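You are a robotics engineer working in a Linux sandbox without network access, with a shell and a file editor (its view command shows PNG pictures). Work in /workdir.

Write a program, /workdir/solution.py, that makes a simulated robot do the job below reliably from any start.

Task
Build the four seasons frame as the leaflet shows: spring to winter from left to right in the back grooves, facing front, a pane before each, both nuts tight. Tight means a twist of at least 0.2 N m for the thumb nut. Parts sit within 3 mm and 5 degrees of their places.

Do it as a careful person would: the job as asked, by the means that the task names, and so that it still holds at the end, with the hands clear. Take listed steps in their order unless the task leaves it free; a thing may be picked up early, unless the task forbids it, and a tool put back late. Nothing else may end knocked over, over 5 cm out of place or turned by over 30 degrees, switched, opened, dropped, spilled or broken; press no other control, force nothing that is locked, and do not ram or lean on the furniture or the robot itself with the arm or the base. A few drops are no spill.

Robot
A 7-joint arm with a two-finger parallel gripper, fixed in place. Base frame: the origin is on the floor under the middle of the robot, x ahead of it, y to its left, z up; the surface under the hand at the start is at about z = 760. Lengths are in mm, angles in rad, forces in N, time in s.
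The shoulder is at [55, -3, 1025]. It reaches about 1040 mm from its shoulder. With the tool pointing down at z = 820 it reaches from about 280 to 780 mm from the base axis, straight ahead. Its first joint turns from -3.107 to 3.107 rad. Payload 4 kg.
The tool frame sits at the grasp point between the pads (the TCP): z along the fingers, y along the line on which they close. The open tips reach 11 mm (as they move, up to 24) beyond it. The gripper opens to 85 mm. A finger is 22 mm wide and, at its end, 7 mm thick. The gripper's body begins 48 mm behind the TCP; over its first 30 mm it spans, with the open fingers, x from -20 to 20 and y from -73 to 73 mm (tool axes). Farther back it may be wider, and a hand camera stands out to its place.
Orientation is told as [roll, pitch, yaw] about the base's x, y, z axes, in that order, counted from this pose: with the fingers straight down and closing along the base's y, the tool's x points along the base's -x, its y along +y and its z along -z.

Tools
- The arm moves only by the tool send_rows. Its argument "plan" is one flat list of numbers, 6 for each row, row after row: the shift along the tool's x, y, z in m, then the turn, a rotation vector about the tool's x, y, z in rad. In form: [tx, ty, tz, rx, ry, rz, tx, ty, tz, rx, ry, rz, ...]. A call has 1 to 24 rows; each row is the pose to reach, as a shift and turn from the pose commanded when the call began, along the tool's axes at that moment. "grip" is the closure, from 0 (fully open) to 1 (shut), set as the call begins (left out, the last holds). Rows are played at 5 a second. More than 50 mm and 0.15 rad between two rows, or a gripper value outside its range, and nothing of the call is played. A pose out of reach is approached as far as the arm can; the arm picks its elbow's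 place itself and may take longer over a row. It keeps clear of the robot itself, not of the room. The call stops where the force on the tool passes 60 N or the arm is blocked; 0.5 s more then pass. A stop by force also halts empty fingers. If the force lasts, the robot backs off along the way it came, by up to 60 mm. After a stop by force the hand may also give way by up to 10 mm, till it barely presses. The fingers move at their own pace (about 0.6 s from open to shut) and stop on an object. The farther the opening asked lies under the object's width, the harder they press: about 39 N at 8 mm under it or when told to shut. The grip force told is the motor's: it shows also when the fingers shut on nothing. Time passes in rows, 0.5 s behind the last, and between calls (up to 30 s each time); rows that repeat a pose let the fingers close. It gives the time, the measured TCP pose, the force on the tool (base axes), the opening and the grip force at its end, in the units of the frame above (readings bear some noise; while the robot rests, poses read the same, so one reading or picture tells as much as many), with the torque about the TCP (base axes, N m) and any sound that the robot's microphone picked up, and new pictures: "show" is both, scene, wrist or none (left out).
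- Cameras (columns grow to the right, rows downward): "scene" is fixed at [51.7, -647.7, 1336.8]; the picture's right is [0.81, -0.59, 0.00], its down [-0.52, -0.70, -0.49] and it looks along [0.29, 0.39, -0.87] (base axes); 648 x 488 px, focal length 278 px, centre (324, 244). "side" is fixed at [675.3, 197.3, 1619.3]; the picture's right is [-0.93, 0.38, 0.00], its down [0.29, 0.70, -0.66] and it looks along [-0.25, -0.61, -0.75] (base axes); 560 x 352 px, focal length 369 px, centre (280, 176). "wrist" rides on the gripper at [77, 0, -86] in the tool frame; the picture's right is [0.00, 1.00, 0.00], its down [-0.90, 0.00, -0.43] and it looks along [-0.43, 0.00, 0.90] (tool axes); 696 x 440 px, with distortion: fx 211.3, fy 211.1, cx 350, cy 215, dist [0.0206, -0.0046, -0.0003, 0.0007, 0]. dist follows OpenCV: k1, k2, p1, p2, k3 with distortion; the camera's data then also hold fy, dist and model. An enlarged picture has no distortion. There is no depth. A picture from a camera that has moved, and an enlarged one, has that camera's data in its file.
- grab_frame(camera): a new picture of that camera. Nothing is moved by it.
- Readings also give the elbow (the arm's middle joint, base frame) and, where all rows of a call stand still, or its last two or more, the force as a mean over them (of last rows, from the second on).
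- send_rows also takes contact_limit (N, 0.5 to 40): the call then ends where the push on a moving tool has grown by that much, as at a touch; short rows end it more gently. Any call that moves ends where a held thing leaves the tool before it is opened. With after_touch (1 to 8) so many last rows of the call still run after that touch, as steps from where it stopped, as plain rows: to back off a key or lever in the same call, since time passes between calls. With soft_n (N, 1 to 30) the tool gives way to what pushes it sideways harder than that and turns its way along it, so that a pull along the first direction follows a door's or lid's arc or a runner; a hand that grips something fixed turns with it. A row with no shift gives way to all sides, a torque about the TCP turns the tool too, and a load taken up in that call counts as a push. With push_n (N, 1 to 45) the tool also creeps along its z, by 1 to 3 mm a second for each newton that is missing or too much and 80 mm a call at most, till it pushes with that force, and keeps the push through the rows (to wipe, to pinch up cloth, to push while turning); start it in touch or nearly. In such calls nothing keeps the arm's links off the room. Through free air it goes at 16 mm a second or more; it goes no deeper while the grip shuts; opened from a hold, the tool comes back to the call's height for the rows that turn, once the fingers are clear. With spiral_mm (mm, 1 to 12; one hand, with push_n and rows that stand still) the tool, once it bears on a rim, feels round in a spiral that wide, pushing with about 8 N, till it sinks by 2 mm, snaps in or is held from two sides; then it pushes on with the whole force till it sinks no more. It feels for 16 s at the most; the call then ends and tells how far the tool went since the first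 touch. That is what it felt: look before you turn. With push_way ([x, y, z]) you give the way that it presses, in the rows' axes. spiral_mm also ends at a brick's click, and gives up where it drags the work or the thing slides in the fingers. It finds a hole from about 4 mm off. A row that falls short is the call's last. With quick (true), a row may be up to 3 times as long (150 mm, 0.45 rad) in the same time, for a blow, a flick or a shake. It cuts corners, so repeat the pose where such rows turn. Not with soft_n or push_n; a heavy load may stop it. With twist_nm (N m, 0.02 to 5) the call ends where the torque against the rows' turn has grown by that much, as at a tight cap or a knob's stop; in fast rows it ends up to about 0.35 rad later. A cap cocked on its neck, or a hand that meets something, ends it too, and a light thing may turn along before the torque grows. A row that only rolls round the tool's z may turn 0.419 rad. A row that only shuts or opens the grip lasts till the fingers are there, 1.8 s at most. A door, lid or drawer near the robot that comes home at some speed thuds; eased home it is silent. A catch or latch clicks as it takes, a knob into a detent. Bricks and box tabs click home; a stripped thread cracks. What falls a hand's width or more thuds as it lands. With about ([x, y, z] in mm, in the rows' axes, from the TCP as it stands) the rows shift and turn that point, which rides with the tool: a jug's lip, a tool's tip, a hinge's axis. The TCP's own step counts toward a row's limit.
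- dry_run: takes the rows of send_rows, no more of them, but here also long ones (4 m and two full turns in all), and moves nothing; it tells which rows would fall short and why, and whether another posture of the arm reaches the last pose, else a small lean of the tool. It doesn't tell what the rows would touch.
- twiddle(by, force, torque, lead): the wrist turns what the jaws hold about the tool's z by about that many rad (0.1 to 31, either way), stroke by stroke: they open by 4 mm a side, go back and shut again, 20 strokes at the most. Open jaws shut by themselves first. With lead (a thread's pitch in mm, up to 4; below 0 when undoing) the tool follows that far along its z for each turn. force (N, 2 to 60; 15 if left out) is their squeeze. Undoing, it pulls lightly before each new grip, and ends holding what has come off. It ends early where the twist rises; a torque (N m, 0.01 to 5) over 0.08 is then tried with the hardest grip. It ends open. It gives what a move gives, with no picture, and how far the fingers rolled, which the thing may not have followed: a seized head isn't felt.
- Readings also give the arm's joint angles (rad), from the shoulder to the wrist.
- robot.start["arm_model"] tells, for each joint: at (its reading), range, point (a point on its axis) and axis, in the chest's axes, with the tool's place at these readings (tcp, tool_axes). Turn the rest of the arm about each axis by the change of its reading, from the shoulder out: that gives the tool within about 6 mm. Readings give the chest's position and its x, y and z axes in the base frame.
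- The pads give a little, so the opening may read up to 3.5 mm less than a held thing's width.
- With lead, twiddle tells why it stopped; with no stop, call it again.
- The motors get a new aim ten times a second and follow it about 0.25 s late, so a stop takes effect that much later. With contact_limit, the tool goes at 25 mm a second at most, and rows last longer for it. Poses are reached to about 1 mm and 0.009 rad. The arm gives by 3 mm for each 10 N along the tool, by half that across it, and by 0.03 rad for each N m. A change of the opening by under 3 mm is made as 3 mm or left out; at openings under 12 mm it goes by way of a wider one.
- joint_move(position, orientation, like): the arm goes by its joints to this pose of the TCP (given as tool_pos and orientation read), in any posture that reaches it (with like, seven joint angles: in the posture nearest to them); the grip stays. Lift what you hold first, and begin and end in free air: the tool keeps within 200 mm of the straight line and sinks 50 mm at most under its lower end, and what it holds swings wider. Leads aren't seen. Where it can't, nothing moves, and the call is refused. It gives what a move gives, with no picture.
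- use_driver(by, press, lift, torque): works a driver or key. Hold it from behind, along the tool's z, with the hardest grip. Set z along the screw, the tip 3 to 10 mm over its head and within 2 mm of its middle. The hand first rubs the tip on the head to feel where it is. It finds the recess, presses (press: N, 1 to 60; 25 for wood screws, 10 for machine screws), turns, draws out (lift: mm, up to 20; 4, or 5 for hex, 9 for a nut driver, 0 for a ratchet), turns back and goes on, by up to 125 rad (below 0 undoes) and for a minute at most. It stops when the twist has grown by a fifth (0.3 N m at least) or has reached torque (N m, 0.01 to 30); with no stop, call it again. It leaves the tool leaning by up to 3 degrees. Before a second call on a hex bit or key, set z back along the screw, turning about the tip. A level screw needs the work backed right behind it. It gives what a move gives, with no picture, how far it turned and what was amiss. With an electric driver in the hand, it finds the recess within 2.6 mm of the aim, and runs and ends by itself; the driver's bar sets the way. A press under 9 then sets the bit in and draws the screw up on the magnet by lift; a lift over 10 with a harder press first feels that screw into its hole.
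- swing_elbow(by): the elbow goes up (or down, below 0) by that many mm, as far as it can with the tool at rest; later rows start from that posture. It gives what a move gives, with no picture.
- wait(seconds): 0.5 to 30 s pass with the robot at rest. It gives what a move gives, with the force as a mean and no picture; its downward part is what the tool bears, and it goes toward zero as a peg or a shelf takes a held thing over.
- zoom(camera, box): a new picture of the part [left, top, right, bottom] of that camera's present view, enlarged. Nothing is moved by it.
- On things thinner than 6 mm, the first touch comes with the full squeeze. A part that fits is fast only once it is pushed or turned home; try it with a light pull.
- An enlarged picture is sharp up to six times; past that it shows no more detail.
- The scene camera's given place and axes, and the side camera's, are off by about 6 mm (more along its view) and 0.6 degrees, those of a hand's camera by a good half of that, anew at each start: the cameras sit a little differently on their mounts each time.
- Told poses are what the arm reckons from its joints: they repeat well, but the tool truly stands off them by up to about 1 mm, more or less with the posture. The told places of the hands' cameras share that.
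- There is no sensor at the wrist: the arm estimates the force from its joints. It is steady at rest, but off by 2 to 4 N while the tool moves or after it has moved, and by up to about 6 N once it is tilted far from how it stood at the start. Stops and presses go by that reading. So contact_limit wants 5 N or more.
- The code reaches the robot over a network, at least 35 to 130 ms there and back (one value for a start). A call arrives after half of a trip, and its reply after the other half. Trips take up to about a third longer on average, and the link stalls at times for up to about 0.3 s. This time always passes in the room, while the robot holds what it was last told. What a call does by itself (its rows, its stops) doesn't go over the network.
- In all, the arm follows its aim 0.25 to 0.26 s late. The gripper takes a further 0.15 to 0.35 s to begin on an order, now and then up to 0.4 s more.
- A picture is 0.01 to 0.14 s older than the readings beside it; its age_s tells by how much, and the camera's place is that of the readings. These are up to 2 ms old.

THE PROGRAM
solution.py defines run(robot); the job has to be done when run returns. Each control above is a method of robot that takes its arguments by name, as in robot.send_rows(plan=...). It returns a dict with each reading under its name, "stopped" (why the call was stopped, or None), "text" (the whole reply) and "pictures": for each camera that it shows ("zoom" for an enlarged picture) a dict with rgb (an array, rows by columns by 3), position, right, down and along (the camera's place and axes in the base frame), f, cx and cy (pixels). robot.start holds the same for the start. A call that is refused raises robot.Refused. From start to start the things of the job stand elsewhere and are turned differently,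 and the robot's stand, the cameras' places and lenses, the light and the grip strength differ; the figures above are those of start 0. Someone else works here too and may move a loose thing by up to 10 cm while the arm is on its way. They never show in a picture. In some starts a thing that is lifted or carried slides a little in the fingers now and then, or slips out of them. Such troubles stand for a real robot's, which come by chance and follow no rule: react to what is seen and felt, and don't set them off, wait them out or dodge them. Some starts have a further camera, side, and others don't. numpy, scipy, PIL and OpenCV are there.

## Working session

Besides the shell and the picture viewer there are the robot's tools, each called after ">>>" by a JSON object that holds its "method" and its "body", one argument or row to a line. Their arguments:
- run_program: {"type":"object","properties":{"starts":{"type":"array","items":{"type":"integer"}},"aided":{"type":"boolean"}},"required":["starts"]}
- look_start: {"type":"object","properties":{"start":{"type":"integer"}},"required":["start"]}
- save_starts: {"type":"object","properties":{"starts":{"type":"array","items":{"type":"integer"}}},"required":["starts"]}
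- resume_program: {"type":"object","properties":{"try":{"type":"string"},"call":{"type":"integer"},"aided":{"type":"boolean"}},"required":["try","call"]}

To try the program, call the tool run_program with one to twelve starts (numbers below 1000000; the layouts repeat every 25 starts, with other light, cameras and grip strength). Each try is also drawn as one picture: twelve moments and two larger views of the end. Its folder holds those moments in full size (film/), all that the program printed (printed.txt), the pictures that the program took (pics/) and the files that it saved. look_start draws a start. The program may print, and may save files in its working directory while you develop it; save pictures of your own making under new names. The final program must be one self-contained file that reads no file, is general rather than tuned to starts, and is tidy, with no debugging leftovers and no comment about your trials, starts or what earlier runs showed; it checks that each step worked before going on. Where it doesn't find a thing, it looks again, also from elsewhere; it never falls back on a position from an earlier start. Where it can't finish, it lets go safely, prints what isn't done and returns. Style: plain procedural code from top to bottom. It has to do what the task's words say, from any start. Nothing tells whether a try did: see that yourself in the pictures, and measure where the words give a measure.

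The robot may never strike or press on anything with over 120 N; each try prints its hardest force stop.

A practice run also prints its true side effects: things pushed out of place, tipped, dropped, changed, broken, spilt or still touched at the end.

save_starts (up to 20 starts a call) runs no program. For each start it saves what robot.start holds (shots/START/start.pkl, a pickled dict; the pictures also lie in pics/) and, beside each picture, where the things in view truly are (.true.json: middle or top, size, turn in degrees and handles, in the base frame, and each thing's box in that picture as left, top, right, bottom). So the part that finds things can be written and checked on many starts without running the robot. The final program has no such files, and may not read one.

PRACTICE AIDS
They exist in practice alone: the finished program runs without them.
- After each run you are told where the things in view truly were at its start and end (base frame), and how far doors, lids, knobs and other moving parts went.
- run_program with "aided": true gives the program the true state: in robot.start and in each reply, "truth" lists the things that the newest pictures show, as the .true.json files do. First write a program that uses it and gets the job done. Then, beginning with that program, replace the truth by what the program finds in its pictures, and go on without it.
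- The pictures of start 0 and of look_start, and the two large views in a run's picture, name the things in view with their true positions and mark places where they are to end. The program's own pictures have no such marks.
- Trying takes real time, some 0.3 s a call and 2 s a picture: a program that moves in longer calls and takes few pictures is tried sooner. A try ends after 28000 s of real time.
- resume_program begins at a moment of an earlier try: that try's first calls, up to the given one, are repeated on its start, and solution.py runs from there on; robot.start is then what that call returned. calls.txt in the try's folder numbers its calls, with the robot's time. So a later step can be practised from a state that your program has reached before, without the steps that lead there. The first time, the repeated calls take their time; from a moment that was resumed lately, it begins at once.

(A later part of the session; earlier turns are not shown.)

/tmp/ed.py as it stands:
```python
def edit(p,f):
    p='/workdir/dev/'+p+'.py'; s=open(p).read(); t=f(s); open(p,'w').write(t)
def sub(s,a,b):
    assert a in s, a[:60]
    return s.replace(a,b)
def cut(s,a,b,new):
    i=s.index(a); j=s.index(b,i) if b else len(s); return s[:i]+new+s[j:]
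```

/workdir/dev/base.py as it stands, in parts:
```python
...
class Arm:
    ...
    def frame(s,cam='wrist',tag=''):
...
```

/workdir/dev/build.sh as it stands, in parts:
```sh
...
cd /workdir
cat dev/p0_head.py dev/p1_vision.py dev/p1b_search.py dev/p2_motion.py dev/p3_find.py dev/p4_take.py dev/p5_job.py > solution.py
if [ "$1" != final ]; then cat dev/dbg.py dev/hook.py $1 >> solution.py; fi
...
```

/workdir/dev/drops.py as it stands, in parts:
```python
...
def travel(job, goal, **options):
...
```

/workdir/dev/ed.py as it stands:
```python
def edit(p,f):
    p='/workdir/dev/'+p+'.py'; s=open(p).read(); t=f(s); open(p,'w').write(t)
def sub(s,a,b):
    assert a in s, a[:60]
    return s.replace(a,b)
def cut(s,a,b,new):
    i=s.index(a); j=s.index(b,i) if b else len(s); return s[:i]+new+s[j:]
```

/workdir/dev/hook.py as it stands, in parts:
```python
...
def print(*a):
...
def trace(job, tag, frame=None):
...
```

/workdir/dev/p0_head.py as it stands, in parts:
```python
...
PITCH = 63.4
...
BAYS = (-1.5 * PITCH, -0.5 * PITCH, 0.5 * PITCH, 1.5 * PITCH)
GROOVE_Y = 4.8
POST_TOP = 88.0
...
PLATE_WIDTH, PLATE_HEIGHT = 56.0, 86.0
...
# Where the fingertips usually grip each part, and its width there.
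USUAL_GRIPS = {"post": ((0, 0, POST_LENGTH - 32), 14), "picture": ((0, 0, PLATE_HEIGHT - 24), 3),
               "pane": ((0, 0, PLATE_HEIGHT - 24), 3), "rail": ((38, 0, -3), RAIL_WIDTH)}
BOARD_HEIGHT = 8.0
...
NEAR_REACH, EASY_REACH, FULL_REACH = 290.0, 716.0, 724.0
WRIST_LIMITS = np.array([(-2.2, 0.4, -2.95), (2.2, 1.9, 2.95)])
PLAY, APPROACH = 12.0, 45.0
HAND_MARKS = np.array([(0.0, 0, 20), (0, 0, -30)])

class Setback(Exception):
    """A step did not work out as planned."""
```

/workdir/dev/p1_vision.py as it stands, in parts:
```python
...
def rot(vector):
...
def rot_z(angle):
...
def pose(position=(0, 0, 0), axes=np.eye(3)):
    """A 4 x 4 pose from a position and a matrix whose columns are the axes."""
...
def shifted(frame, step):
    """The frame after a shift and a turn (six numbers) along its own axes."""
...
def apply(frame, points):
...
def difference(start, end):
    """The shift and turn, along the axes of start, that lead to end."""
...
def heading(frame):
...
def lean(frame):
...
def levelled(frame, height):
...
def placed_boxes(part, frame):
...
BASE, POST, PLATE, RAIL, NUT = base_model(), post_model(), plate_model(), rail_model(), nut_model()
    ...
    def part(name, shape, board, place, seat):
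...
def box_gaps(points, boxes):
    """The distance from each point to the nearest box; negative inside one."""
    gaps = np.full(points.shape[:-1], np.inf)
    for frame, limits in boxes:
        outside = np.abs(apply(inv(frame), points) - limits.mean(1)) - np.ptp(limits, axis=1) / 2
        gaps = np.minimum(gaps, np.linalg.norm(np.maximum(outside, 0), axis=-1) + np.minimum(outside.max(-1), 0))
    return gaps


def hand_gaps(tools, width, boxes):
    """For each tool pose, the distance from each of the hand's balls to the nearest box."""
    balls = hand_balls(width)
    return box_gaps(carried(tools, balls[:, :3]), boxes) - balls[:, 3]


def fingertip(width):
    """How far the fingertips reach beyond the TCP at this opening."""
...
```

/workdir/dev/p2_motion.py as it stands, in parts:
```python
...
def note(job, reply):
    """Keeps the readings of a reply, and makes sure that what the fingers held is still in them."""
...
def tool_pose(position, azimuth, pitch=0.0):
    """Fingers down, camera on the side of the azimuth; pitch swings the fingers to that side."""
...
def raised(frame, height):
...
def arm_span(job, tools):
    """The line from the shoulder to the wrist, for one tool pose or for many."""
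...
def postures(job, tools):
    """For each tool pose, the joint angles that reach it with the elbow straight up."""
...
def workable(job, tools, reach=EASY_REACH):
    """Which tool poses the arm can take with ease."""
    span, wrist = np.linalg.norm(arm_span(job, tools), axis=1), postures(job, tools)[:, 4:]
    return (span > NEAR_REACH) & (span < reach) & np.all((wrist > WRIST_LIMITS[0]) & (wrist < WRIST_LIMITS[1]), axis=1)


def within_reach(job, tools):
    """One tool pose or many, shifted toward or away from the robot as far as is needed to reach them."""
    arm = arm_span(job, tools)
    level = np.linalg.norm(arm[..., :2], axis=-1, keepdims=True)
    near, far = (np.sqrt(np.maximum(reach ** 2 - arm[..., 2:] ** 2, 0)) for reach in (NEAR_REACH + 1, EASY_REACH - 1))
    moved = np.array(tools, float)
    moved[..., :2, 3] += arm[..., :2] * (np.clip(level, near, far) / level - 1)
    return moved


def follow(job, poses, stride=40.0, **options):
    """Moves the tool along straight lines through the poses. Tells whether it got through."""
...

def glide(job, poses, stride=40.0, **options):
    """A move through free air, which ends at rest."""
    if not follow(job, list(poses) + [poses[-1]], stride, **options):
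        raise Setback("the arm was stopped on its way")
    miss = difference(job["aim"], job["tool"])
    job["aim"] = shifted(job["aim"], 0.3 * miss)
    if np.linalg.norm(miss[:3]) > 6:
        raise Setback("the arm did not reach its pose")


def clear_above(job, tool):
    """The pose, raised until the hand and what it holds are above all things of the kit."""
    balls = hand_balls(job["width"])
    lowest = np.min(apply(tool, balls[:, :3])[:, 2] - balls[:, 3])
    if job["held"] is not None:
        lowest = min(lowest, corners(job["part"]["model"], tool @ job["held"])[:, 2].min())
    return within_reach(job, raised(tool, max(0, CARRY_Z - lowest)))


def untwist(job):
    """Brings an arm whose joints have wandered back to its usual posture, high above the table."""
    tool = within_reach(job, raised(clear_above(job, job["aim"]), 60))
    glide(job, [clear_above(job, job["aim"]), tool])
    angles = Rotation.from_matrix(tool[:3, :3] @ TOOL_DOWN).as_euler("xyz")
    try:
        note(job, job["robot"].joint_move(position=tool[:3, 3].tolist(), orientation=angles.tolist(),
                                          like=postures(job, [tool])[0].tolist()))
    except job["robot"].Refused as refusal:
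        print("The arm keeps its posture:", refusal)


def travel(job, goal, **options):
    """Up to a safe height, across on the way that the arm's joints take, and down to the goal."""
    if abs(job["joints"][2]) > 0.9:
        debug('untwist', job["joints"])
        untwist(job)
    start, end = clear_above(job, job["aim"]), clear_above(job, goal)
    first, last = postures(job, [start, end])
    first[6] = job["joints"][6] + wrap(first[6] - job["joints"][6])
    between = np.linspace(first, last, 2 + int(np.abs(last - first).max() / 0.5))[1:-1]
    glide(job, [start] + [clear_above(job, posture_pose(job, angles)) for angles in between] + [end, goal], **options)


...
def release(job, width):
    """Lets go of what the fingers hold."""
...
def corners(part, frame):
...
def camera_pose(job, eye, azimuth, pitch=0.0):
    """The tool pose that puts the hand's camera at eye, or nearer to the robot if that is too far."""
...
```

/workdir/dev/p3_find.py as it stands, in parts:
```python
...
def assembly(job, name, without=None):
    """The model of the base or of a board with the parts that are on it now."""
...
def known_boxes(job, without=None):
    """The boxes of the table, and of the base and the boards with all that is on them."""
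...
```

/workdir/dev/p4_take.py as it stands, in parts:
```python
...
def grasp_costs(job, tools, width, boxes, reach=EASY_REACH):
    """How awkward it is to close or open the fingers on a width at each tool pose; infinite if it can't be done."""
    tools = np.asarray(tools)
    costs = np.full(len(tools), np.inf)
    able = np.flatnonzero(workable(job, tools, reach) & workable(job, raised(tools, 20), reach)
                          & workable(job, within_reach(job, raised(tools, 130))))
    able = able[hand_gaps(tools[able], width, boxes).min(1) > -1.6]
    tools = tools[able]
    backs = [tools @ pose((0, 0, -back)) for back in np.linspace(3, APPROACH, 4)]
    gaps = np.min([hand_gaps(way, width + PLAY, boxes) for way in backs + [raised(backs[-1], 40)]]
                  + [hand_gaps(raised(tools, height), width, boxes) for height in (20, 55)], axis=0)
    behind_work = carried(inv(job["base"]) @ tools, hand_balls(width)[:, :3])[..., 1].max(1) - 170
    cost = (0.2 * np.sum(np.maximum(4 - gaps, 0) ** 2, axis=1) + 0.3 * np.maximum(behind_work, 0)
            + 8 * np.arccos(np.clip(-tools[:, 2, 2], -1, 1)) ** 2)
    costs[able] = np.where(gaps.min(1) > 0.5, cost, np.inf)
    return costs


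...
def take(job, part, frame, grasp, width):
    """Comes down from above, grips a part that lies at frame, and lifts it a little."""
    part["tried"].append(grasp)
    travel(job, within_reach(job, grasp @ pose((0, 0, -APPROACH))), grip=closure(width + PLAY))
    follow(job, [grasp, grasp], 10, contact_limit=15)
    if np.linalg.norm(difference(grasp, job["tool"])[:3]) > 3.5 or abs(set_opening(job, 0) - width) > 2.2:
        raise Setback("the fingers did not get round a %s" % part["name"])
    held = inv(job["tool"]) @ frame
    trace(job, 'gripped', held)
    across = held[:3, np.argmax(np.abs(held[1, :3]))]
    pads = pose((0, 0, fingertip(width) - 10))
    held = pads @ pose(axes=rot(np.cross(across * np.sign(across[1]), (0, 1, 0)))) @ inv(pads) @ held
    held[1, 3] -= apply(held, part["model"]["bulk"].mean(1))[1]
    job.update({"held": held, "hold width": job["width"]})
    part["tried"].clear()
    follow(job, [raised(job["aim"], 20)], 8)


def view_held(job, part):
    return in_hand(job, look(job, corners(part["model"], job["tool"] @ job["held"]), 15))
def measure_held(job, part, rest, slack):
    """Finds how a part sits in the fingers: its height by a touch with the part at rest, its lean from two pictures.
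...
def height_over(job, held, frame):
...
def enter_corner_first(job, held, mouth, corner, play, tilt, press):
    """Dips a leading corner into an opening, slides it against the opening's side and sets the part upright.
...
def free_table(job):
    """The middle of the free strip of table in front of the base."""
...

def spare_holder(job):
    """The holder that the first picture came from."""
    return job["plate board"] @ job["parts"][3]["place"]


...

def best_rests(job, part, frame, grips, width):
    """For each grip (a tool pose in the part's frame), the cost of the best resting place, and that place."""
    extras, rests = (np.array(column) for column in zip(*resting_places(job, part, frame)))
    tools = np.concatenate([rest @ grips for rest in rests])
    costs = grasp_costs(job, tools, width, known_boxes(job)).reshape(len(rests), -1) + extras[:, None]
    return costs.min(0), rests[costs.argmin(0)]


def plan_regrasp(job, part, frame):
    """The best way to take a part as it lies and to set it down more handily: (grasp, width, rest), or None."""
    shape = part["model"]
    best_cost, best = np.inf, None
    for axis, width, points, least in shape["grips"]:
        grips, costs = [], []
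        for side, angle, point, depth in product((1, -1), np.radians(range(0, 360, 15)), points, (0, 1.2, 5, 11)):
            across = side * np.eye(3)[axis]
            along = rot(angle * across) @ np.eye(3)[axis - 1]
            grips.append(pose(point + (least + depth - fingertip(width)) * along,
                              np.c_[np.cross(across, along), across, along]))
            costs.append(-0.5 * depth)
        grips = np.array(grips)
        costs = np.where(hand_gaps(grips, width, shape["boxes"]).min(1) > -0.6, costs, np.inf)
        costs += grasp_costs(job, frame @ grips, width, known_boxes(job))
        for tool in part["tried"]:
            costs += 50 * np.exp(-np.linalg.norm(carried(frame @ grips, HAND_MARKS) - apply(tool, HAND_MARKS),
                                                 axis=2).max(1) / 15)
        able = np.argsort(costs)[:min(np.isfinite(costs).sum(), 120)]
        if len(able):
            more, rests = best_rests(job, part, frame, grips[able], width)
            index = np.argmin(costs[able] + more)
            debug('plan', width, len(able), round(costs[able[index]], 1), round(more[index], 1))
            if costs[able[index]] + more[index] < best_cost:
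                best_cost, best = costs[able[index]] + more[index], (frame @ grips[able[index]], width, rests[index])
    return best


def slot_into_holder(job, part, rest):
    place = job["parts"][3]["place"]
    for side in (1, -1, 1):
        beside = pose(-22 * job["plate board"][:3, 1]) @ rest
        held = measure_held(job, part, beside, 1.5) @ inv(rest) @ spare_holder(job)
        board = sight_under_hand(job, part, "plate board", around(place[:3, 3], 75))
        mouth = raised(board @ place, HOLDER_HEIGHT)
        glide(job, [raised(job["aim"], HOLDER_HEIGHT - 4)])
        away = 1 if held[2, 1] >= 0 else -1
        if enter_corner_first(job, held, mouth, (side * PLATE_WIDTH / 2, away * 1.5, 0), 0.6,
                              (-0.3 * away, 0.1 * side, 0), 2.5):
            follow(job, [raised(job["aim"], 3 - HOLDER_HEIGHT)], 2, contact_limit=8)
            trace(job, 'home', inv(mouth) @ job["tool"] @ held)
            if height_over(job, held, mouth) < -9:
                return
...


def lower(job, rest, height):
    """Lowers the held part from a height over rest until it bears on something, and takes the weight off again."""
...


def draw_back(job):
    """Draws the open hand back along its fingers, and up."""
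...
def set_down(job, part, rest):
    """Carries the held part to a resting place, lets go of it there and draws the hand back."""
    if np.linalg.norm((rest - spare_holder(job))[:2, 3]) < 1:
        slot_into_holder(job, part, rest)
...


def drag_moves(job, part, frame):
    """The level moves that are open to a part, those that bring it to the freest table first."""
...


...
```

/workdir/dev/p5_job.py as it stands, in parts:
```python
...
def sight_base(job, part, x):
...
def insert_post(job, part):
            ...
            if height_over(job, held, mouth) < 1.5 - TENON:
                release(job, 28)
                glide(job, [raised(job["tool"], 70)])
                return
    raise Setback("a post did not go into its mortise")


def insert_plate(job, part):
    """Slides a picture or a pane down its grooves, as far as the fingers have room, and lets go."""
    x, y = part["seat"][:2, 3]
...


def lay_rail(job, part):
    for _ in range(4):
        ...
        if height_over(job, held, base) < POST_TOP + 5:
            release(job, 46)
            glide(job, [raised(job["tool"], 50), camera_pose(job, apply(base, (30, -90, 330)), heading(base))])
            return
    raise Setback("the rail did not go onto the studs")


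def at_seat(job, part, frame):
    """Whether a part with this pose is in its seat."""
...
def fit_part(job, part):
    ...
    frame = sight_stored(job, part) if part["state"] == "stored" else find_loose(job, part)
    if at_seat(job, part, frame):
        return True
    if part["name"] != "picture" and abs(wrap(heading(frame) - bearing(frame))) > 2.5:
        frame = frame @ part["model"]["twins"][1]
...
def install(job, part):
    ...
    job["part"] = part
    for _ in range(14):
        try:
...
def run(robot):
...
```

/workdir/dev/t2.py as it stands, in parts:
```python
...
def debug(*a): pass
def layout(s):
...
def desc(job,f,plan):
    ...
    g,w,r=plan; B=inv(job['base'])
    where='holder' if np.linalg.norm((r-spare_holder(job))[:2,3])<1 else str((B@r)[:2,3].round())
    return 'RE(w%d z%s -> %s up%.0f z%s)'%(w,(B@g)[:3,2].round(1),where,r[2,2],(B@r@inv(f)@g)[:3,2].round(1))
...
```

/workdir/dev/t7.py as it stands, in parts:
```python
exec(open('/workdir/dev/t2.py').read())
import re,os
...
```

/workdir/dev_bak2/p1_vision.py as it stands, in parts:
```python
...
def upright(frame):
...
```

```bash
cd /workdir && cat > /tmp/e1.py <<'EOF'
exec(open('/workdir/dev/ed.py').read())
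def p0(s):
    s=sub(s,'''"picture": ((0, 0, PLATE_HEIGHT - 24), 3),
               "pane": ((0, 0, PLATE_HEIGHT - 24), 3)''','''"picture": ((0, 0, PLATE_HEIGHT - 33), 3),
               "pane": ((0, 0, PLATE_HEIGHT - 30), 3)''')
    s=sub(s,'PLAY, APPROACH = 12.0, 45.0\n','PLAY, APPROACH, STEEPEST = 12.0, 45.0, 1.1\n')
    return s
edit('p0_head',p0)
def p2(s):
    s=cut(s,'def glide(','def clear_above(','''def glide(job, poses, stride=40.0, **options):
    """A move through free air, which ends at rest."""
    for way in (list(poses) + [poses[-1]], [poses[-1]] * 4):
        if not follow(job, way, stride, **options):
            raise Setback("the arm was stopped on its way")
        miss = difference(job["aim"], job["tool"])
        job["aim"] = shifted(job["aim"], 0.3 * miss)
        if np.linalg.norm(miss[:3]) < 6:
            return
        debug('short', miss.round(2), job['joints'])
    raise Setback("the arm did not reach its pose")


''')
    s=sub(s,'''    tool = within_reach(job, raised(clear_above(job, job["aim"]), 60))
    glide(job, [clear_above(job, job["aim"]), tool])
''','''    tool = within_reach(job, raised(clear_above(job, job["aim"]), 60))
    glide(job, [clear_above(job, job["aim"]), tool])
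    note(job, job["robot"].swing_elbow(by=300))
    debug('swung', job['joints'], job['reply']['time'])
    if abs(job["joints"][2]) < 0.6:
        return
''')
    s=sub(s,"debug('untwist', job[\"joints\"])","debug('untwist', job[\"joints\"], job['reply']['time'])")
    return s
edit('p2_motion',p2)
def p4(s):
    s=sub(s,'''    able = np.flatnonzero(workable(job, tools, reach) & workable(job, raised(tools, 20), reach)
                          & workable(job, within_reach(job, raised(tools, 130))))''','''    able = np.flatnonzero(-tools[:, 2, 2] > np.cos(STEEPEST))
    able = able[workable(job, tools[able], reach) & workable(job, raised(tools[able], 20), reach)
                & workable(job, within_reach(job, raised(tools[able], 130)))] if len(able) else able''')
    s=sub(s,'''        raise Setback("the fingers did not get round a %s" % part["name"])
''','''        trace(job, 'missed', inv(grasp) @ job["tool"])
        raise Setback("the fingers did not get round a %s" % part["name"])
''')
    s=sub(s,'''    part["tried"].clear()
    follow(job, [raised(job["aim"], 20)], 8)
''','''    part["tried"].clear()
    if 0.03 < lean(frame) < 0.15 and part["name"] != "rail":
        follow(job, [levelled(frame, frame[2, 3]) @ inv(frame) @ job["aim"]] * 3)
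    follow(job, [raised(job["aim"], 20)], 8)
''')
    s=sub(s,'"""Comes down from above, grips a part that lies at frame, and lifts it a little."""','"""Grips a part that lies at frame and lifts it a little; one that stands askew is first eased upright."""')
    s=cut(s,'def spare_holder(','def best_rests(','''def half_inserted(job, part):
    """The pose of a plate that is deep enough in its grooves to be let go."""
    return raised(job["base"] @ part["seat"], POST_TOP - 40)


def resting_places(job, part, frame):
    """Poses in which a part can be let go, each with a cost for the work that then remains.

    A post is stood on its tenon, and the rail is put on its rests. A plate goes into its grooves, or across the tops
    of two posts, where the hand has room to take it by its end. Failing that, a part is laid on the free table.
    Places that would leave it much as it is at frame are left out.
    """
    shape, name, base, strip = part["model"], part["name"], job["base"], free_table(job)
    middle, twins = shape["bulk"].mean(1), shape["twins"]

    def laid(cost, place, *turns):
        axes = np.linalg.multi_dot([np.eye(3)] * 2 + [rot(turn) for turn in turns])
        rests = [place @ pose(axes=axes) @ pose(-middle) @ twin for twin in twins]
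        return [(cost, raised(rest, place[2, 3] - corners(shape, rest)[:, 2].min())) for rest in rests]

    about_x, about_y, about_z = np.eye(3) * np.pi / 2
    if name == "rail":
        rests = laid(0, job["post board"] @ part["place"]) + laid(80, strip, about_x)
    elif name == "post":
        rests = [(0, strip @ pose((x, 15, 0), rot_z(k * np.pi / 6))) for x in (-80, 0, 80) for k in range(12)]
        rests += laid(80, strip, about_y) + laid(80, strip, about_y, about_z)
    else:
        rests = [rest for x in BAYS[1:3] for rest in laid(50, base @ pose((x, 0, POST_TOP)), about_y, about_z)]
        rests += [rest for slant, spin in product((-0.55, 0.55), (0, 1))
                  for rest in laid(120, strip, (0, slant, 0), about_z, spin * about_y)]
        extras = (0, 30) if name == "picture" else (0, 0, 0, 0)
        rests = [(cost + extras[1] * (rest[2, 1] > 0), rest) for cost, rest in rests]
        rests += [(extra, half_inserted(job, part) @ twin) for extra, twin in zip(extras, twins)]

    def alike(rest):
        shift = base[:3, :3].T @ (apply(rest, middle) - apply(frame, middle))
        return np.all(np.abs(shift) < (90, 15, 8)) and (name != "post" or rest[:3, 2] @ frame[:3, 2] > 0.95)

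    return [(cost, rest) for cost, rest in rests if cost < 50 or not alike(rest)]


''')
    s=cut(s,'def slot_into_holder(','def lower(','')
    s=cut(s,'''    if np.linalg.norm((rest - spare_holder(job))''','def drag_moves(','''    for twin in part["model"]["twins"]:
        if part["model"] is PLATE and np.allclose(half_inserted(job, part) @ twin, rest):
            insert_plate(job, part, twin, 3.0)
            return
    measure_held(job, part, rest, 2.5)
    lower(job, rest, 4)
    release(job, job["width"] + PLAY)
    part["set down"] = True
    draw_back(job)


''')
    return s
edit('p4_take',p4)
def p5(s):
    s=cut(s,'def insert_plate(','def lay_rail(','''def insert_plate(job, part, twin, slack):
    """Slides a picture or a pane, turned as twin says, down its grooves as far as the hand has room, and lets go."""
    x, y = part["seat"][:2, 3]
    inward, opening = -np.sign(x), job["hold width"] + PLAY
    for side, slack in ((-inward, slack), (inward, slack), (-inward, 3.0), (inward, 3.0)):
        held = measure_held(job, part, job["base"] @ pose((x + inward * PITCH / 2, 0, POST_TOP)) @ twin, slack) @ twin
        base = sight_base(job, part, x)
        mouth = base @ pose((x, y, POST_TOP))
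        if enter_corner_first(job, held, mouth, (side * PLATE_WIDTH / 2, 0, 0), 0.7, (0, side * 0.14, 0), 4.0):
            tools = [raised(job["tool"], -depth) for depth in np.arange(height_over(job, held, base) + 3)]
            gaps = hand_gaps(tools, opening, placed_boxes(assembly(job, "base"), base)).min(1)
            sink = np.sum(np.minimum.accumulate(gaps) > 2.5)
            start = job["tool"][2, 3]
            follow(job, [raised(job["aim"], -sink)], 5, contact_limit=10)
            trace(job, 'home', inv(base @ part["seat"]) @ job["tool"] @ held)
            if start - job["tool"][2, 3] > sink - 5:
                release(job, opening + 1)
                part.update({"last seen": base @ part["seat"] @ twin, "set down": True})
                draw_back(job)
                return
    raise Setback("a %s did not go into its grooves" % part["name"])


''')
    s=sub(s,'''                release(job, 28)
                glide(job, [raised(job["tool"], 70)])
''','''                release(job, 28)
                part["set down"] = True
                glide(job, [raised(job["tool"], 70)])
''')
    s=sub(s,'''            release(job, 46)
''','''            release(job, 46)
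            part["set down"] = True
''')
    s=sub(s,'''    if at_seat(job, part, frame):
        return True
''','''    for other in [part] if part["name"] == "picture" else job["parts"]:
        if other["name"] == part["name"] and other["state"] != "built" and at_seat(job, other, frame):
            part["seat"], other["seat"] = other["seat"], part["seat"]
            return True
''')
    s=sub(s,'''        insert_plate(job, part)
''','''        insert_plate(job, part, np.eye(4), 0.6)
        travel(job, camera_pose(job, apply(job["base"], (part["seat"][0, 3] + 30, -90, 250)), heading(job["base"])))
''')
    s=sub(s,'for _ in range(14):','for _ in range(18):')
    return s
edit('p5_job',p5)
EOF
python3 /tmp/e1.py && python3 - <<'EOF'
import re
s=open('/workdir/dev/t2.py').read()
s=s.replace("where='holder' if np.linalg.norm((r-spare_holder(job))[:2,3])<1 else str((B@r)[:2,3].round())","where=str((B@r)[:3,3].round())+' y%s'%(B@r)[:3,1].round(1)")
open('/workdir/dev/t2.py','w').write(s)
EOF
sed -n 40,60p dev/t2.py
cat > dev/t9.py <<'EOF'
exec(open('/workdir/dev/t7.py').read().split("if __name__")[0])
# flat plates on the strip / staged: stories
for s in map(int,sys.argv[1].split(',')):
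    job=layout(s)
    for idx in map(int,sys.argv[2].split(',')):
        for i,p in enumerate(job['parts']):
            if p['seat'] is None: p['seat']=pose((BAYS[i-3],GROOVE_Y,0))
            p['state']='built' if i<idx else 'loose' if i==idx else 'stored'
        p=job['parts'][idx]
        rests=[r for c,r in resting_places(job,p,np.eye(4)) if 50<=c<=80]
        if idx>6: rests=rests[::4]
        B=inv(job['base']); out=[]
        for r in rests:
            plan=plan_regrasp(job,p,r)
            if plan is None: out.append('NONE'); continue
            g,w,e=plan
            out.append('%s w%d %d/%d'%('G' if abs((B@e)[2,2])>.99 else 'x',w,np.degrees(np.arccos(-g[2,2])),np.degrees(np.arccos(-(e@inv(r)@g)[2,2])))+('b' if p['name']=='picture' and (B@e)[1,1]<0 else ''))
        print(s,p['name'],idx,job['base'][:2,3].round(),' | '.join(out),flush=True)
EOF
nproc; (python3 dev/t9.py 0,18,14 3,6,7,10 & python3 dev/t9.py 4,11,9 3,6,7,10 & python3 dev/t2.py; wait) 2>&1 | cut -c1-330
```

```text
            d=np.linalg.norm(arm_span(job,[raised(g,20)]))
            top=(inv(f)@g@pose((0,0,24.3)))[2,3]-USUAL_GRIPS[p['name']][0][2]
            seat=job['base']@p['seat']@inv(f)@g
            ok=workable(job,[seat,raised(seat,100)],FULL_REACH)
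            out.append('%d%s%s%s'%(round(np.degrees(np.arcsin(g[2,0]))),'!%d'%d if d>716 else '','^' if top>4 else '','' if ok.all() else 'X%s'%postures(job,[seat,raised(seat,100)])[:,4:].round(1).tolist()))
        p['state']='built'
    print(s,' '.join(out),flush=True)
2
ik err 7.389644451905042e-13
0 0 0 10 0 0 0 -12 0 0 -2 -26 10
1 0 0 10 0 0 0 0 0 0 0 -2 14
2 0 0 0 0 0 0 0 0 0 0 -6 0
3 0 0 6 0 0 0 -14 0 0 -4 -28 4
4 0 0 8 0 0 0 0 0 0 0 0 8
5 0 0 2 0 0 0 0 0 0 0 0 0
6 0 0 4 0 0 0 0 0 0 0 -14 0
7 0 0 0 0 0 0 0 0 0 0 0 0
8 0 0 0 0 0 0 0 0 0 0 0 0
9 0 0 0 0 0 0 0 0 0 0 0 0
10 0 0 4 0 0 0 0 0 0 0 -8 2
4 picture 3 [ 364. -470.] x w56 29/28b | x w56 29/28 | x w56 30/28 | x w56 30/28b | x w56 29/28b | x w56 29/28 | x w56 30/28 | x w56 30/28b
0 picture 3 [ 471. -435.] x w56 29/28b | x w56 30/28 | x w56 29/28 | x w56 29/28b | x w56 29/28b | x w56 30/28 | x w56 29/28 | x w56 29/28b
11 0 0 10 0 0 0 RE(w56 z[-0.   0.3 -1. ] -> [95.  5. 48.] y[0. 1. 0.] up1 z[ 0.   0.3 -1. ]) 0 0 -14 RE(w56 z[-0.   0.7 -0.7] -> [-75.  -0.  90.] y[ 0. -0. -1.] up0 z[-0.7 -0.  -0.7]) 8
12 0 6 18 0 0 0 0 0 0 0 -14 12
13 0 6 18 0 0 0 -6 0 0 0 -20 18
14 0 0 10 0 0 0 0 0 0 0 0 18
15 0 0 4 0 0 0 0 0 0 0 -8 0
16 0 0 2 0 0 0 0 0 0 0 -8 0
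17 0 4 16 0 0 0 -30 0 0 0 -28!721 12
18 0 0 2 0 0 0 0 0 0 0 0 4
19 0 0 12 0 0 0 -10 0 0 -4 -24 10
20 0 0 0 0 0 0 -16 0 0 -8 -30 0
21 0 0 10 0 0 0 0 0 0 0 0 10
22 0 0 0 0 0 0 -12 0 0 -8 -28 0
4 picture 6 [ 364. -470.] x w56 29/28b | x w56 29/28 | x w56 30/28 | x w56 30/28b | x w56 29/28b | x w56 29/28 | x w56 30/28 | x w56 30/28b
23 0 0 0 0 0 0 0 0 0 0 -12 0
0 picture 6 [ 471. -435.] x w56 29/28b | x w56 30/28 | x w56 29/28 | x w56 29/28b | x w56 29/28b | x w56 30/28 | x w56 29/28 | x w56 29/28b
24 0 0 6 0 0 0 -12 0 0 -6 -28 0
4 pane 7 [ 364. -470.] x w56 29/28 | x w56 29/28
0 pane 7 [ 471. -435.] x w56 30/28 | x w56 30/28
4 pane 10 [ 364. -470.] x w56 29/28 | x w56 29/28
0 pane 10 [ 471. -435.] x w56 30/28 | x w56 30/28
11 picture 3 [ 505. -400.] x w56 29/28b | x w56 30/28 | x w56 29/28 | x w56 29/28b | x w56 29/28b | x w56 30/28 | x w56 29/28 | x w56 29/28b
18 picture 3 [ 329. -435.] x w56 29/28b | x w56 30/28 | x w56 29/28 | x w56 29/28b | x w56 29/28b | x w56 30/28 | x w56 29/28 | x w56 29/28b
11 picture 6 [ 505. -400.] x w56 29/28b | x w56 30/28 | x w56 29/28 | x w56 29/28b | x w56 29/28b | x w56 30/28 | x w56 29/28 | x w56 29/28b
11 pane 7 [ 505. -400.] x w56 30/28 | x w56 30/28
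11 pane 10 [ 505. -400.] x w56 30/28 | x w56 30/28
18 picture 6 [ 329. -435.] x w56 29/28b | x w56 30/28 | x w56 29/28 | x w56 29/28b | x w56 29/28b | x w56 30/28 | x w56 29/28 | x w56 29/28b
18 pane 7 [ 329. -435.] x w56 30/28 | x w56 30/28
18 pane 10 [ 329. -435.] x w56 30/28 | x w56 30/28
9 picture 3 [ 399. -364.] x w56 29/28b | x w56 30/28 | x w56 29/28 | x w56 29/28b | x w56 29/28b | x w56 30/28 | x w56 29/28 | x w56 29/28b
14 picture 3 [ 364. -471.] x w56 29/28b | x w56 30/28 | x w56 29/28 | x w56 29/28b | x w56 29/28b | x w56 30/28 | x w56 29/28 | x w56 29/28b
9 picture 6 [ 399. -364.] x w56 29/28b | x w56 30/28 | x w56 29/28 | x w56 29/28b | x w56 29/28b | x w56 30/28 | x w56 29/28 | x w56 29/28b
9 pane 7 [ 399. -364.] x w56 30/28 | x w56 30/28
9 pane 10 [ 399. -364.] x w56 30/28 | x w56 30/28
14 picture 6 [ 364. -471.] x w56 29/28b | x w56 30/28 | x w56 29/28 | x w56 29/28b | x w56 29/28b | x w56 30/28 | x w56 29/28 | x w56 29/28b
14 pane 7 [ 364. -471.] x w56 30/28 | x w56 30/28
14 pane 10 [ 364. -471.] x w56 30/28 | x w56 30/28
```

```bash
cd /workdir && python3 - <<'EOF'
exec(open('/workdir/dev/ed.py').read())
edit('p4_take',lambda s: sub(s,'able = np.argsort(costs)[:min(np.isfinite(costs).sum(), 120)]','able = np.flatnonzero(np.isfinite(costs))'))
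EOF
time (python3 dev/t9.py 0,18,14 3,6,7,10 & python3 dev/t9.py 4,11,9 3,6,7,10 ; wait) 2>&1 | cut -c1-330
```

```text
4 picture 3 [ 364. -470.] x w56 59/61 | x w56 30/28 | x w56 30/28 | x w56 60/61 | x w56 59/61 | x w56 30/28 | x w56 30/28 | x w56 60/61
0 picture 3 [ 471. -435.] x w56 59/61 | x w56 30/28 | x w56 29/28 | x w56 59/61 | x w56 59/61 | x w56 30/28 | x w56 29/28 | x w56 60/61
0 picture 6 [ 471. -435.] x w56 59/61 | x w56 30/28 | x w56 29/28 | x w56 59/61 | x w56 59/61 | x w56 30/28 | x w56 29/28 | x w56 60/61
4 picture 6 [ 364. -470.] x w56 60/61 | x w56 30/28 | G w56 60/30 | G w56 60/30b | x w56 59/61 | x w56 30/28 | G w56 60/30 | G w56 60/30b
0 pane 7 [ 471. -435.] x w56 30/28 | x w56 30/28
4 pane 7 [ 364. -470.] G w56 44/45 | G w56 59/30
4 pane 10 [ 364. -470.] x w56 30/28 | x w56 30/28
0 pane 10 [ 471. -435.] x w56 30/28 | x w56 30/28
11 picture 3 [ 505. -400.] x w56 59/61 | x w56 30/28 | x w56 29/28 | x w56 59/61 | x w56 59/61 | x w56 30/28 | x w56 29/28 | x w56 60/61
18 picture 3 [ 329. -435.] x w56 59/61 | x w56 30/28 | x w56 29/28 | x w56 59/61 | x w56 59/61 | x w56 30/28 | x w56 29/28 | x w56 60/61
11 picture 6 [ 505. -400.] x w56 59/61 | x w56 30/28 | x w56 29/28 | x w56 59/61 | x w56 59/61 | x w56 30/28 | x w56 29/28 | x w56 60/61
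11 pane 7 [ 505. -400.] x w56 30/28 | x w56 30/28
18 picture 6 [ 329. -435.] G w56 44/45b | G w56 44/45 | G w56 45/45 | G w56 45/45b | G w56 44/45b | G w56 44/45 | G w56 45/45 | G w56 45/45b
11 pane 10 [ 505. -400.] x w56 30/28 | x w56 30/28
18 pane 7 [ 329. -435.] G w56 44/45 | G w56 44/45
18 pane 10 [ 329. -435.] x w56 30/28 | x w56 30/28
9 picture 3 [ 399. -364.] x w56 59/61 | x w56 30/28 | x w56 29/28 | x w56 59/61 | x w56 59/61 | x w56 30/28 | x w56 29/28 | x w56 60/61
14 picture 3 [ 364. -471.] x w56 59/61b | x w56 30/28 | x w56 29/28 | x w56 60/61b | x w56 59/61b | x w56 30/28 | x w56 29/28 | x w56 60/61b
9 picture 6 [ 399. -364.] x w56 59/61 | x w56 30/28 | x w56 29/28 | x w56 59/61 | x w56 59/61 | x w56 30/28 | x w56 29/28 | x w56 60/61
14 picture 6 [ 364. -471.] x w56 60/61 | x w56 30/28 | G w56 59/29 | G w56 59/29b | x w56 59/61 | x w56 30/28 | G w56 60/29 | G w56 60/29b
9 pane 7 [ 399. -364.] x w56 30/28 | x w56 30/28
14 pane 7 [ 364. -471.] G w56 44/45 | G w56 59/30
9 pane 10 [ 399. -364.] x w56 30/28 | x w56 30/28
14 pane 10 [ 364. -471.] x w56 30/28 | x w56 30/28
real	4m35.327s
user	8m20.389s
sys	0m11.462s
```

```bash
cd /workdir && cat > /tmp/a.py <<'EOF'
exec(open('/workdir/dev/t2.py').read().split("if __name__")[0])
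for s in (0,4,9,11,18,3,12,17):
    job=layout(s); B=job['base']
    print(s,B[:2,3].round(),np.degrees(heading(B)).round())
    for tilt,turn in ((15,0),(30,0),(45,0),(15,np.pi),(30,np.pi)):
        out=[]
        for x in BAYS[::3]:
            for z in (105,175):
                t=tool_pose(apply(B,(x,0,z)),heading(B)+np.pi/2+turn,np.radians(tilt))@pose((0,0,-20))
                out.append('%d %s'%(np.linalg.norm(arm_span(job,t)),postures(job,[t])[0,4:].round(1)))
        print('   ',tilt,'in ' if turn else 'out',' | '.join(out))
EOF
python3 /tmp/a.py
```

```text
0 [ 471. -435.] -135.0
    15 out 549 [ 0.1  0.8 -0.2] | 575 [ 0.   1.  -0.2] | 553 [-0.1  0.8  0.3] | 580 [-0.1  1.   0.2]
    30 out 464 [ 0.3  0.3 -0.5] | 490 [ 0.2  0.5 -0.3] | 469 [-0.4  0.3  0.6] | 495 [-0.2  0.5  0.4]
    45 out 385 [ 2.5  0.3 -2.7] | 408 [ 1.6  0.2 -1.8] | 391 [-2.4  0.3  2.6] | 414 [-1.5  0.2  1.7]
    15 in  711 [-0.   1.8  3. ] | 732 [-0.   2.1  3. ] | 714 [ 0.   1.8 -3. ] | 735 [ 0.   2.2 -3. ]
    30 in  781 [-0.1  2.3  3. ] | 797 [-0.1  2.4  3. ] | 784 [ 0.1  2.3 -3. ] | 800 [ 0.1  2.4 -2.9]
4 [ 364. -470.] -135.0
    15 out 496 [-0.   0.7  0. ] | 525 [-0.   0.9  0. ] | 537 [-0.2  0.8  0.5] | 564 [-0.1  1.   0.5]
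    30 out 410 [-0.1  0.2  0.1] | 439 [-0.1  0.4  0.1] | 458 [-0.6  0.4  1. ] | 485 [-0.4  0.6  0.8]
    45 out 328 [-3.   0.4  3.1] | 354 [-2.8  0.1  2.8] | 387 [-1.9  0.4  2.4] | 410 [-1.4  0.4  1.8]
    15 in  658 [ 0.   1.6 -3.1] | 680 [ 0.   1.8 -3.1] | 689 [ 0.1  1.7 -2.8] | 711 [ 0.1  1.9 -2.8]
    30 in  727 [ 0.   2.1 -3.1] | 745 [ 0.   2.4 -3.1] | 756 [ 0.2  2.3 -2.8] | 773 [ 0.2  2.4 -2.8]
9 [ 399. -364.] -135.0
    15 out 457 [ 0.1  0.6 -0.3] | 489 [ 0.1  0.8 -0.2] | 462 [-0.1  0.6  0.3] | 493 [-0.1  0.8  0.3]
    30 out 373 [ 0.7  0.2 -0.9] | 405 [ 0.3  0.4 -0.5] | 379 [-0.7  0.2  1. ] | 411 [-0.4  0.4  0.6]
    45 out 292 [ 2.6  0.4 -2.9] | 322 [ 2.   0.2 -2.2] | 300 [-2.5  0.5  2.8] | 329 [-1.9  0.3  2.1]
    15 in  616 [-0.   1.4  3. ] | 639 [-0.   1.6  3. ] | 619 [ 0.   1.5 -3. ] | 643 [ 0.   1.6 -3. ]
    30 in  684 [-0.1  1.9  3. ] | 702 [-0.1  2.1  3. ] | 687 [ 0.1  1.9 -3. ] | 705 [ 0.1  2.1 -3. ]
11 [ 505. -400.] -135.0
    15 out 558 [ 0.1  0.8 -0.3] | 585 [ 0.1  1.  -0.3] | 545 [-0.   0.8  0.1] | 572 [-0.   1.   0.1]
    30 out 475 [ 0.4  0.4 -0.7] | 501 [ 0.3  0.5 -0.5] | 460 [-0.2  0.3  0.3] | 487 [-0.1  0.5  0.2]
    45 out 399 [ 2.2  0.3 -2.5] | 421 [ 1.5  0.2 -1.7] | 380 [-2.7  0.3  2.8] | 403 [-1.8  0.1  1.9]
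    15 in  718 [-0.1  1.8  2.9] | 739 [-0.1  2.2  2.9] | 708 [ 0.   1.8 -3.1] | 729 [ 0.   2.  -3.1]
    30 in  788 [-0.1  2.3  2.9] | 804 [-0.1  2.4  2.9] | 778 [ 0.   2.3 -3. ] | 794 [ 0.1  2.4 -3. ]
18 [ 329. -435.] -135.0
    15 out 450 [-0.   0.6  0.1] | 482 [-0.   0.8  0. ] | 495 [-0.2  0.7  0.6] | 524 [-0.1  0.9  0.5]
    30 out 364 [-0.2  0.1  0.2] | 397 [-0.1  0.4  0.1] | 418 [-0.8  0.4  1.2] | 447 [-0.5  0.6  0.9]
    45 out 281 [-3.   0.4  3.1] | 311 [-2.8  0.1  2.9] | 348 [-2.   0.5  2.5] | 373 [-1.5  0.5  2. ]
    15 in  610 [ 0.   1.4 -3.1] | 634 [ 0.   1.6 -3.1] | 644 [ 0.1  1.5 -2.8] | 667 [ 0.1  1.7 -2.8]
    30 in  679 [ 0.   1.9 -3.1] | 697 [ 0.   2.  -3.1] | 710 [ 0.2  2.  -2.8] | 727 [ 0.2  2.2 -2.8]
3 [ 506. -399.] -135.0
    15 out 558 [ 0.1  0.8 -0.3] | 585 [ 0.1  1.  -0.3] | 546 [-0.   0.8  0.1] | 572 [-0.   1.   0.1]
    30 out 475 [ 0.4  0.4 -0.7] | 501 [ 0.3  0.5 -0.5] | 460 [-0.2  0.3  0.3] | 487 [-0.1  0.5  0.2]
    45 out 399 [ 2.2  0.3 -2.5] | 421 [ 1.5  0.2 -1.7] | 381 [-2.7  0.3  2.8] | 403 [-1.8  0.1  1.9]
    15 in  718 [-0.1  1.8  2.9] | 739 [-0.1  2.2  2.9] | 708 [ 0.   1.8 -3.1] | 729 [ 0.  2. -3.]
    30 in  788 [-0.1  2.3  2.9] | 804 [-0.1  2.4  2.9] | 779 [ 0.   2.3 -3. ] | 795 [ 0.1  2.4 -3. ]
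12 [ 434. -470.] -135.0
    15 out 543 [ 0.   0.8 -0.1] | 570 [ 0.   1.  -0.1] | 564 [-0.1  0.8  0.4] | 590 [-0.1  1.   0.3]
    30 out 457 [ 0.1  0.3 -0.2] | 484 [ 0.1  0.5 -0.1] | 482 [-0.5  0.4  0.7] | 508 [-0.3  0.6  0.6]
    45 out 377 [ 2.9  0.3 -3. ] | 400 [ 2.   0.1 -2.1] | 407 [-2.1  0.3  2.4] | 429 [-1.4  0.3  1.7]
    15 in  706 [-0.   1.8  3.1] | 727 [-0.   2.   3.1] | 723 [ 0.1  1.9 -2.9] | 743 [ 0.1  2.2 -2.9]
    30 in  777 [-0.   2.3  3.1] | 793 [-0.   2.4  3.1] | 792 [ 0.1  2.3 -2.9] | 808 [ 0.1  2.4 -2.9]
17 [ 435. -470.] -135.0
    15 out 544 [ 0.   0.8 -0.1] | 570 [ 0.   1.  -0.1] | 565 [-0.1  0.8  0.4] | 590 [-0.1  1.   0.3]
    30 out 458 [ 0.1  0.3 -0.2] | 485 [ 0.1  0.5 -0.1] | 483 [-0.5  0.4  0.7] | 508 [-0.3  0.6  0.6]
    45 out 378 [ 2.9  0.3 -3. ] | 401 [ 2.   0.1 -2.1] | 407 [-2.1  0.3  2.4] | 429 [-1.4  0.3  1.7]
    15 in  707 [-0.   1.8  3.1] | 728 [-0.   2.   3.1] | 723 [ 0.1  1.9 -2.9] | 744 [ 0.1  2.2 -2.9]
    30 in  777 [-0.   2.3  3.1] | 793 [-0.   2.4  3.1] | 792 [ 0.1  2.3 -2.9] | 808 [ 0.1  2.4 -2.9]
```

```bash
cd /workdir && python3 - <<'EOF'
exec(open('/workdir/dev/ed.py').read())
edit('p0_head',lambda s: sub(s,'WRIST_LIMITS = np.array([(-2.2, 0.4, -2.95), (2.2, 1.9, 2.95)])\n','WRIST_LIMITS, STRAIGHT_WRIST_LIMITS = (2.2, 1.9, 2.95), (1.1, 0.4, 1.6)\n'))
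edit('p2_motion',lambda s: cut(s,'    span, wrist = np.linalg.norm(arm_span(job, tools)','def within_reach','''    span, wrist = np.linalg.norm(arm_span(job, tools), axis=1), np.abs(postures(job, tools)[:, 4:])
    limits = np.where(wrist[:, 1:2] < STRAIGHT_WRIST_LIMITS[1], STRAIGHT_WRIST_LIMITS, WRIST_LIMITS)
    return (span > NEAR_REACH) & (span < reach) & np.all(wrist < limits, axis=1)


'''))
s=open('dev/t9.py').read().replace("if idx>6: rests=rests[::4]","rests=rests[::4] if idx>6 else rests[:4]")
open('dev/t9.py','w').write(s)
EOF
cat > /tmp/prof.py <<'EOF'
exec(open('/workdir/dev/t2.py').read().split("if __name__")[0])
import cProfile,pstats
job=layout(0); idx=6
for i,p in enumerate(job['parts']):
    if p['seat'] is None: p['seat']=pose((BAYS[i-3],GROOVE_Y,0))
    p['state']='built' if i<idx else 'loose' if i==idx else 'stored'
p=job['parts'][idx]
r=[r for c,r in resting_places(job,p,np.eye(4)) if 50<=c<=80][0]
cProfile.run('print(desc(job,r,plan_regrasp(job,p,r)))','/tmp/p.out'); pstats.Stats('/tmp/p.out').sort_stats('cumtime').print_stats(8)
EOF
python3 /tmp/prof.py | tail -22 | cut -c1-150
```

```text
RE(w56 z[-0.9 -0.  -0.5] -> [  22. -100.  -19.] y[-0.9  0.  -0.5] up1 z[ 0.9 -0.  -0.5])
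Sun Jan  3 14:33:54 2027    /tmp/p.out

         368859 function calls (368787 primitive calls) in 5.274 seconds

   Ordered by: cumulative time
   List reduced from 227 to 8 due to restriction <8>

   ncalls  tottime  percall  cumtime  percall filename:lineno(function)
        1    0.000    0.000    5.274    5.274 {built-in method builtins.exec}
        1    0.000    0.000    5.274    5.274 <string>:1(<module>)
        1    0.040    0.040    5.273    5.273 <string>:1346(plan_regrasp)
       26    0.002    0.000    4.896    0.188 <string>:306(hand_gaps)
        3    0.002    0.001    4.885    1.628 <string>:1165(grasp_costs)
       26    0.974    0.037    4.867    0.187 <string>:297(box_gaps)
        1    0.001    0.001    3.414    3.414 <string>:1338(best_rests)
     7243    2.763    0.000    2.763    0.000 {method 'reduce' of 'numpy.ufunc' objects}
```

```bash
cd /workdir && python3 - <<'EOF'
exec(open('/workdir/dev/ed.py').read())
edit('p1_vision',lambda s: cut(s,'    gaps = np.full(points.shape[:-1], np.inf)\n    for frame','def hand_gaps','''    columns = np.ascontiguousarray(points.reshape(-1, 3).T)
    gaps = np.full(columns.shape[1], np.inf)
    for frame, limits in boxes:
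        back = pose(-limits.mean(1)) @ inv(frame)
        outside = np.abs(back[:3, :3] @ columns + back[:3, 3:]) - np.ptp(limits, axis=1)[:, None] / 2
        gaps = np.minimum(gaps, np.linalg.norm(np.maximum(outside, 0), axis=0) + np.minimum(outside.max(0), 0))
    return gaps.reshape(points.shape[:-1])


'''))
EOF
cat >> /tmp/prof.py <<'EOF'
B=job['base']; print((inv(B)@r).round(1))
for tw in PLATE['twins'][:2]:
  for z,depth in ((72,0),(72,5),(72,11)):
    al=np.array([0,-np.sign(tw[1,1])*-0.5,-0.866]); 
    for side in (1,-1):
        ac=side*np.array([1.,0,0]); g=pose(np.array([0,0,z])+(1.5+depth-fingertip(56))*al,np.c_[np.cross(ac,al),ac,al])
        t=half_inserted(job,p)@tw@g
        print(tw[1,1],depth,side,(inv(B)@t)[:3,2].round(1),workable(job,[t,raised(t,20),within_reach(job,raised(t,130))]),hand_gaps([t],56,known_boxes(job)).min().round(1),hand_gaps([t@pose((0,0,-3))],68,known_boxes(job)).min().round(1),grasp_costs(job,[t],56,known_boxes(job)))
EOF
python3 /tmp/prof.py | tail -36 | cut -c1-150
```

```text
RE(w56 z[-0.9 -0.  -0.5] -> [  22. -100.  -19.] y[-0.9  0.  -0.5] up1 z[ 0.9 -0.  -0.5])
Sun Jan  3 14:34:08 2027    /tmp/p.out

         373191 function calls (373119 primitive calls) in 1.304 seconds

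   Ordered by: cumulative time
   List reduced from 228 to 8 due to restriction <8>

   ncalls  tottime  percall  cumtime  percall filename:lineno(function)
        1    0.000    0.000    1.304    1.304 {built-in method builtins.exec}
        1    0.000    0.000    1.304    1.304 <string>:1(<module>)
        1    0.047    0.047    1.302    1.302 <string>:1348(plan_regrasp)
        3    0.002    0.001    0.886    0.295 <string>:1167(grasp_costs)
       26    0.002    0.000    0.885    0.034 <string>:308(hand_gaps)
       26    0.455    0.017    0.856    0.033 <string>:297(box_gaps)
        1    0.001    0.001    0.606    0.606 <string>:1340(best_rests)


[[  0.   -0.    1.  -74.7]
 [  1.    0.   -0.    0. ]
 [ -0.    1.    0.   89.5]
 [  0.    0.    0.    1. ]]
1.0 0 1 [ 0.   0.5 -0.9] [ True  True  True] 5.2 10.8 [2.19367107]
1.0 0 -1 [ 0.   0.5 -0.9] [False  True  True] 5.2 10.8 [inf]
1.0 5 1 [ 0.   0.5 -0.9] [ True  True  True] 0.9 6.0 [2.19367107]
1.0 5 -1 [ 0.   0.5 -0.9] [False  True  True] 0.9 6.0 [inf]
1.0 11 1 [ 0.   0.5 -0.9] [ True  True  True] -2.0 0.7 [inf]
1.0 11 -1 [ 0.   0.5 -0.9] [False  True  True] -2.0 0.7 [inf]
-1.0 0 1 [ 0.   0.5 -0.9] [False  True  True] 5.2 10.8 [inf]
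-1.0 0 -1 [ 0.   0.5 -0.9] [ True  True  True] 5.2 10.8 [2.19367107]
-1.0 5 1 [ 0.   0.5 -0.9] [False  True  True] 0.9 6.0 [inf]
-1.0 5 -1 [ 0.   0.5 -0.9] [ True  True  True] 0.9 6.0 [2.19367107]
-1.0 11 1 [ 0.   0.5 -0.9] [False  True  True] -2.0 0.7 [inf]
-1.0 11 -1 [ 0.   0.5 -0.9] [ True  True  True] -2.0 0.7 [inf]
```

```bash
cd /workdir && sed -i 's/rests=rests\[::4\] if idx>6 else rests\[:4\]/rests=rests[::4] if idx>6 else rests/' dev/t9.py && time (python3 dev/t9.py 0,18,14 3,6,7,10 & python3 dev/t9.py 4,11,9 3,6,7,10 ; wait) 2>&1 | cut -c1-330
```

```text
4 picture 3 [ 364. -470.] x w56 59/61 | x w56 30/28 | x w56 30/28 | x w56 60/61 | x w56 59/61 | x w56 30/28 | x w56 30/28 | x w56 60/61
0 picture 3 [ 471. -435.] x w56 59/61 | x w56 30/28 | x w56 29/28 | x w56 59/61 | x w56 59/61 | x w56 30/28 | x w56 29/28 | x w56 60/61
4 picture 6 [ 364. -470.] x w56 60/61 | x w56 30/28 | G w56 60/30 | G w56 60/30b | x w56 59/61 | x w56 30/28 | G w56 60/30 | G w56 60/30b
0 picture 6 [ 471. -435.] x w56 59/61 | x w56 30/28 | G w56 59/30 | G w56 59/30b | x w56 59/61 | x w56 30/28 | x w56 29/28 | x w56 60/61
4 pane 7 [ 364. -470.] G w56 44/45 | G w56 59/30
0 pane 7 [ 471. -435.] G w56 60/30 | x w56 30/28
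4 pane 10 [ 364. -470.] G w56 60/30 | x w56 30/28
0 pane 10 [ 471. -435.] G w56 60/30 | x w56 30/28
11 picture 3 [ 505. -400.] x w56 59/61 | x w56 30/28 | x w56 29/28 | x w56 59/61 | G w56 59/29b | G w56 59/29 | x w56 29/28 | x w56 60/61
18 picture 3 [ 329. -435.] x w56 59/61 | x w56 30/28 | x w56 29/28 | x w56 59/61 | x w56 59/61 | x w56 30/28 | x w56 29/28 | x w56 60/61
18 picture 6 [ 329. -435.] G w56 44/45b | G w56 44/45 | G w56 45/45 | G w56 45/45b | G w56 44/45b | G w56 44/45 | G w56 45/45 | G w56 45/45b
11 picture 6 [ 505. -400.] x w56 59/61 | x w56 30/28 | x w56 29/28 | x w56 59/61 | G w56 59/29b | G w56 59/29 | x w56 29/28 | x w56 60/61
18 pane 7 [ 329. -435.] G w56 44/45 | G w56 44/45
11 pane 7 [ 505. -400.] x w56 30/28 | G w56 59/29
18 pane 10 [ 329. -435.] G w56 60/29 | x w56 30/28
11 pane 10 [ 505. -400.] x w56 30/28 | G w56 59/29
14 picture 3 [ 364. -471.] x w56 59/61b | x w56 30/28 | x w56 29/28 | x w56 60/61b | x w56 59/61b | x w56 30/28 | x w56 29/28 | x w56 60/61b
9 picture 3 [ 399. -364.] x w56 59/61 | x w56 30/28 | x w56 29/28 | x w56 59/61 | G w56 59/29b | G w56 59/29 | x w56 29/28 | x w56 60/61
14 picture 6 [ 364. -471.] x w56 60/61 | x w56 30/28 | G w56 59/29 | G w56 59/29b | x w56 59/61 | x w56 30/28 | G w56 60/29 | G w56 60/29b
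14 pane 7 [ 364. -471.] G w56 44/45 | G w56 59/30
14 pane 10 [ 364. -471.] G w56 60/29 | x w56 30/28
9 picture 6 [ 399. -364.] x w56 59/61 | x w56 30/28 | G w56 59/29 | G w56 59/29b | G w56 59/29b | G w56 59/29 | x w56 29/28 | x w56 60/61
9 pane 7 [ 399. -364.] G w56 60/29 | G w56 59/29
9 pane 10 [ 399. -364.] G w56 60/29 | G w56 59/29
real	1m3.720s
user	1m49.681s
sys	0m6.282s
```

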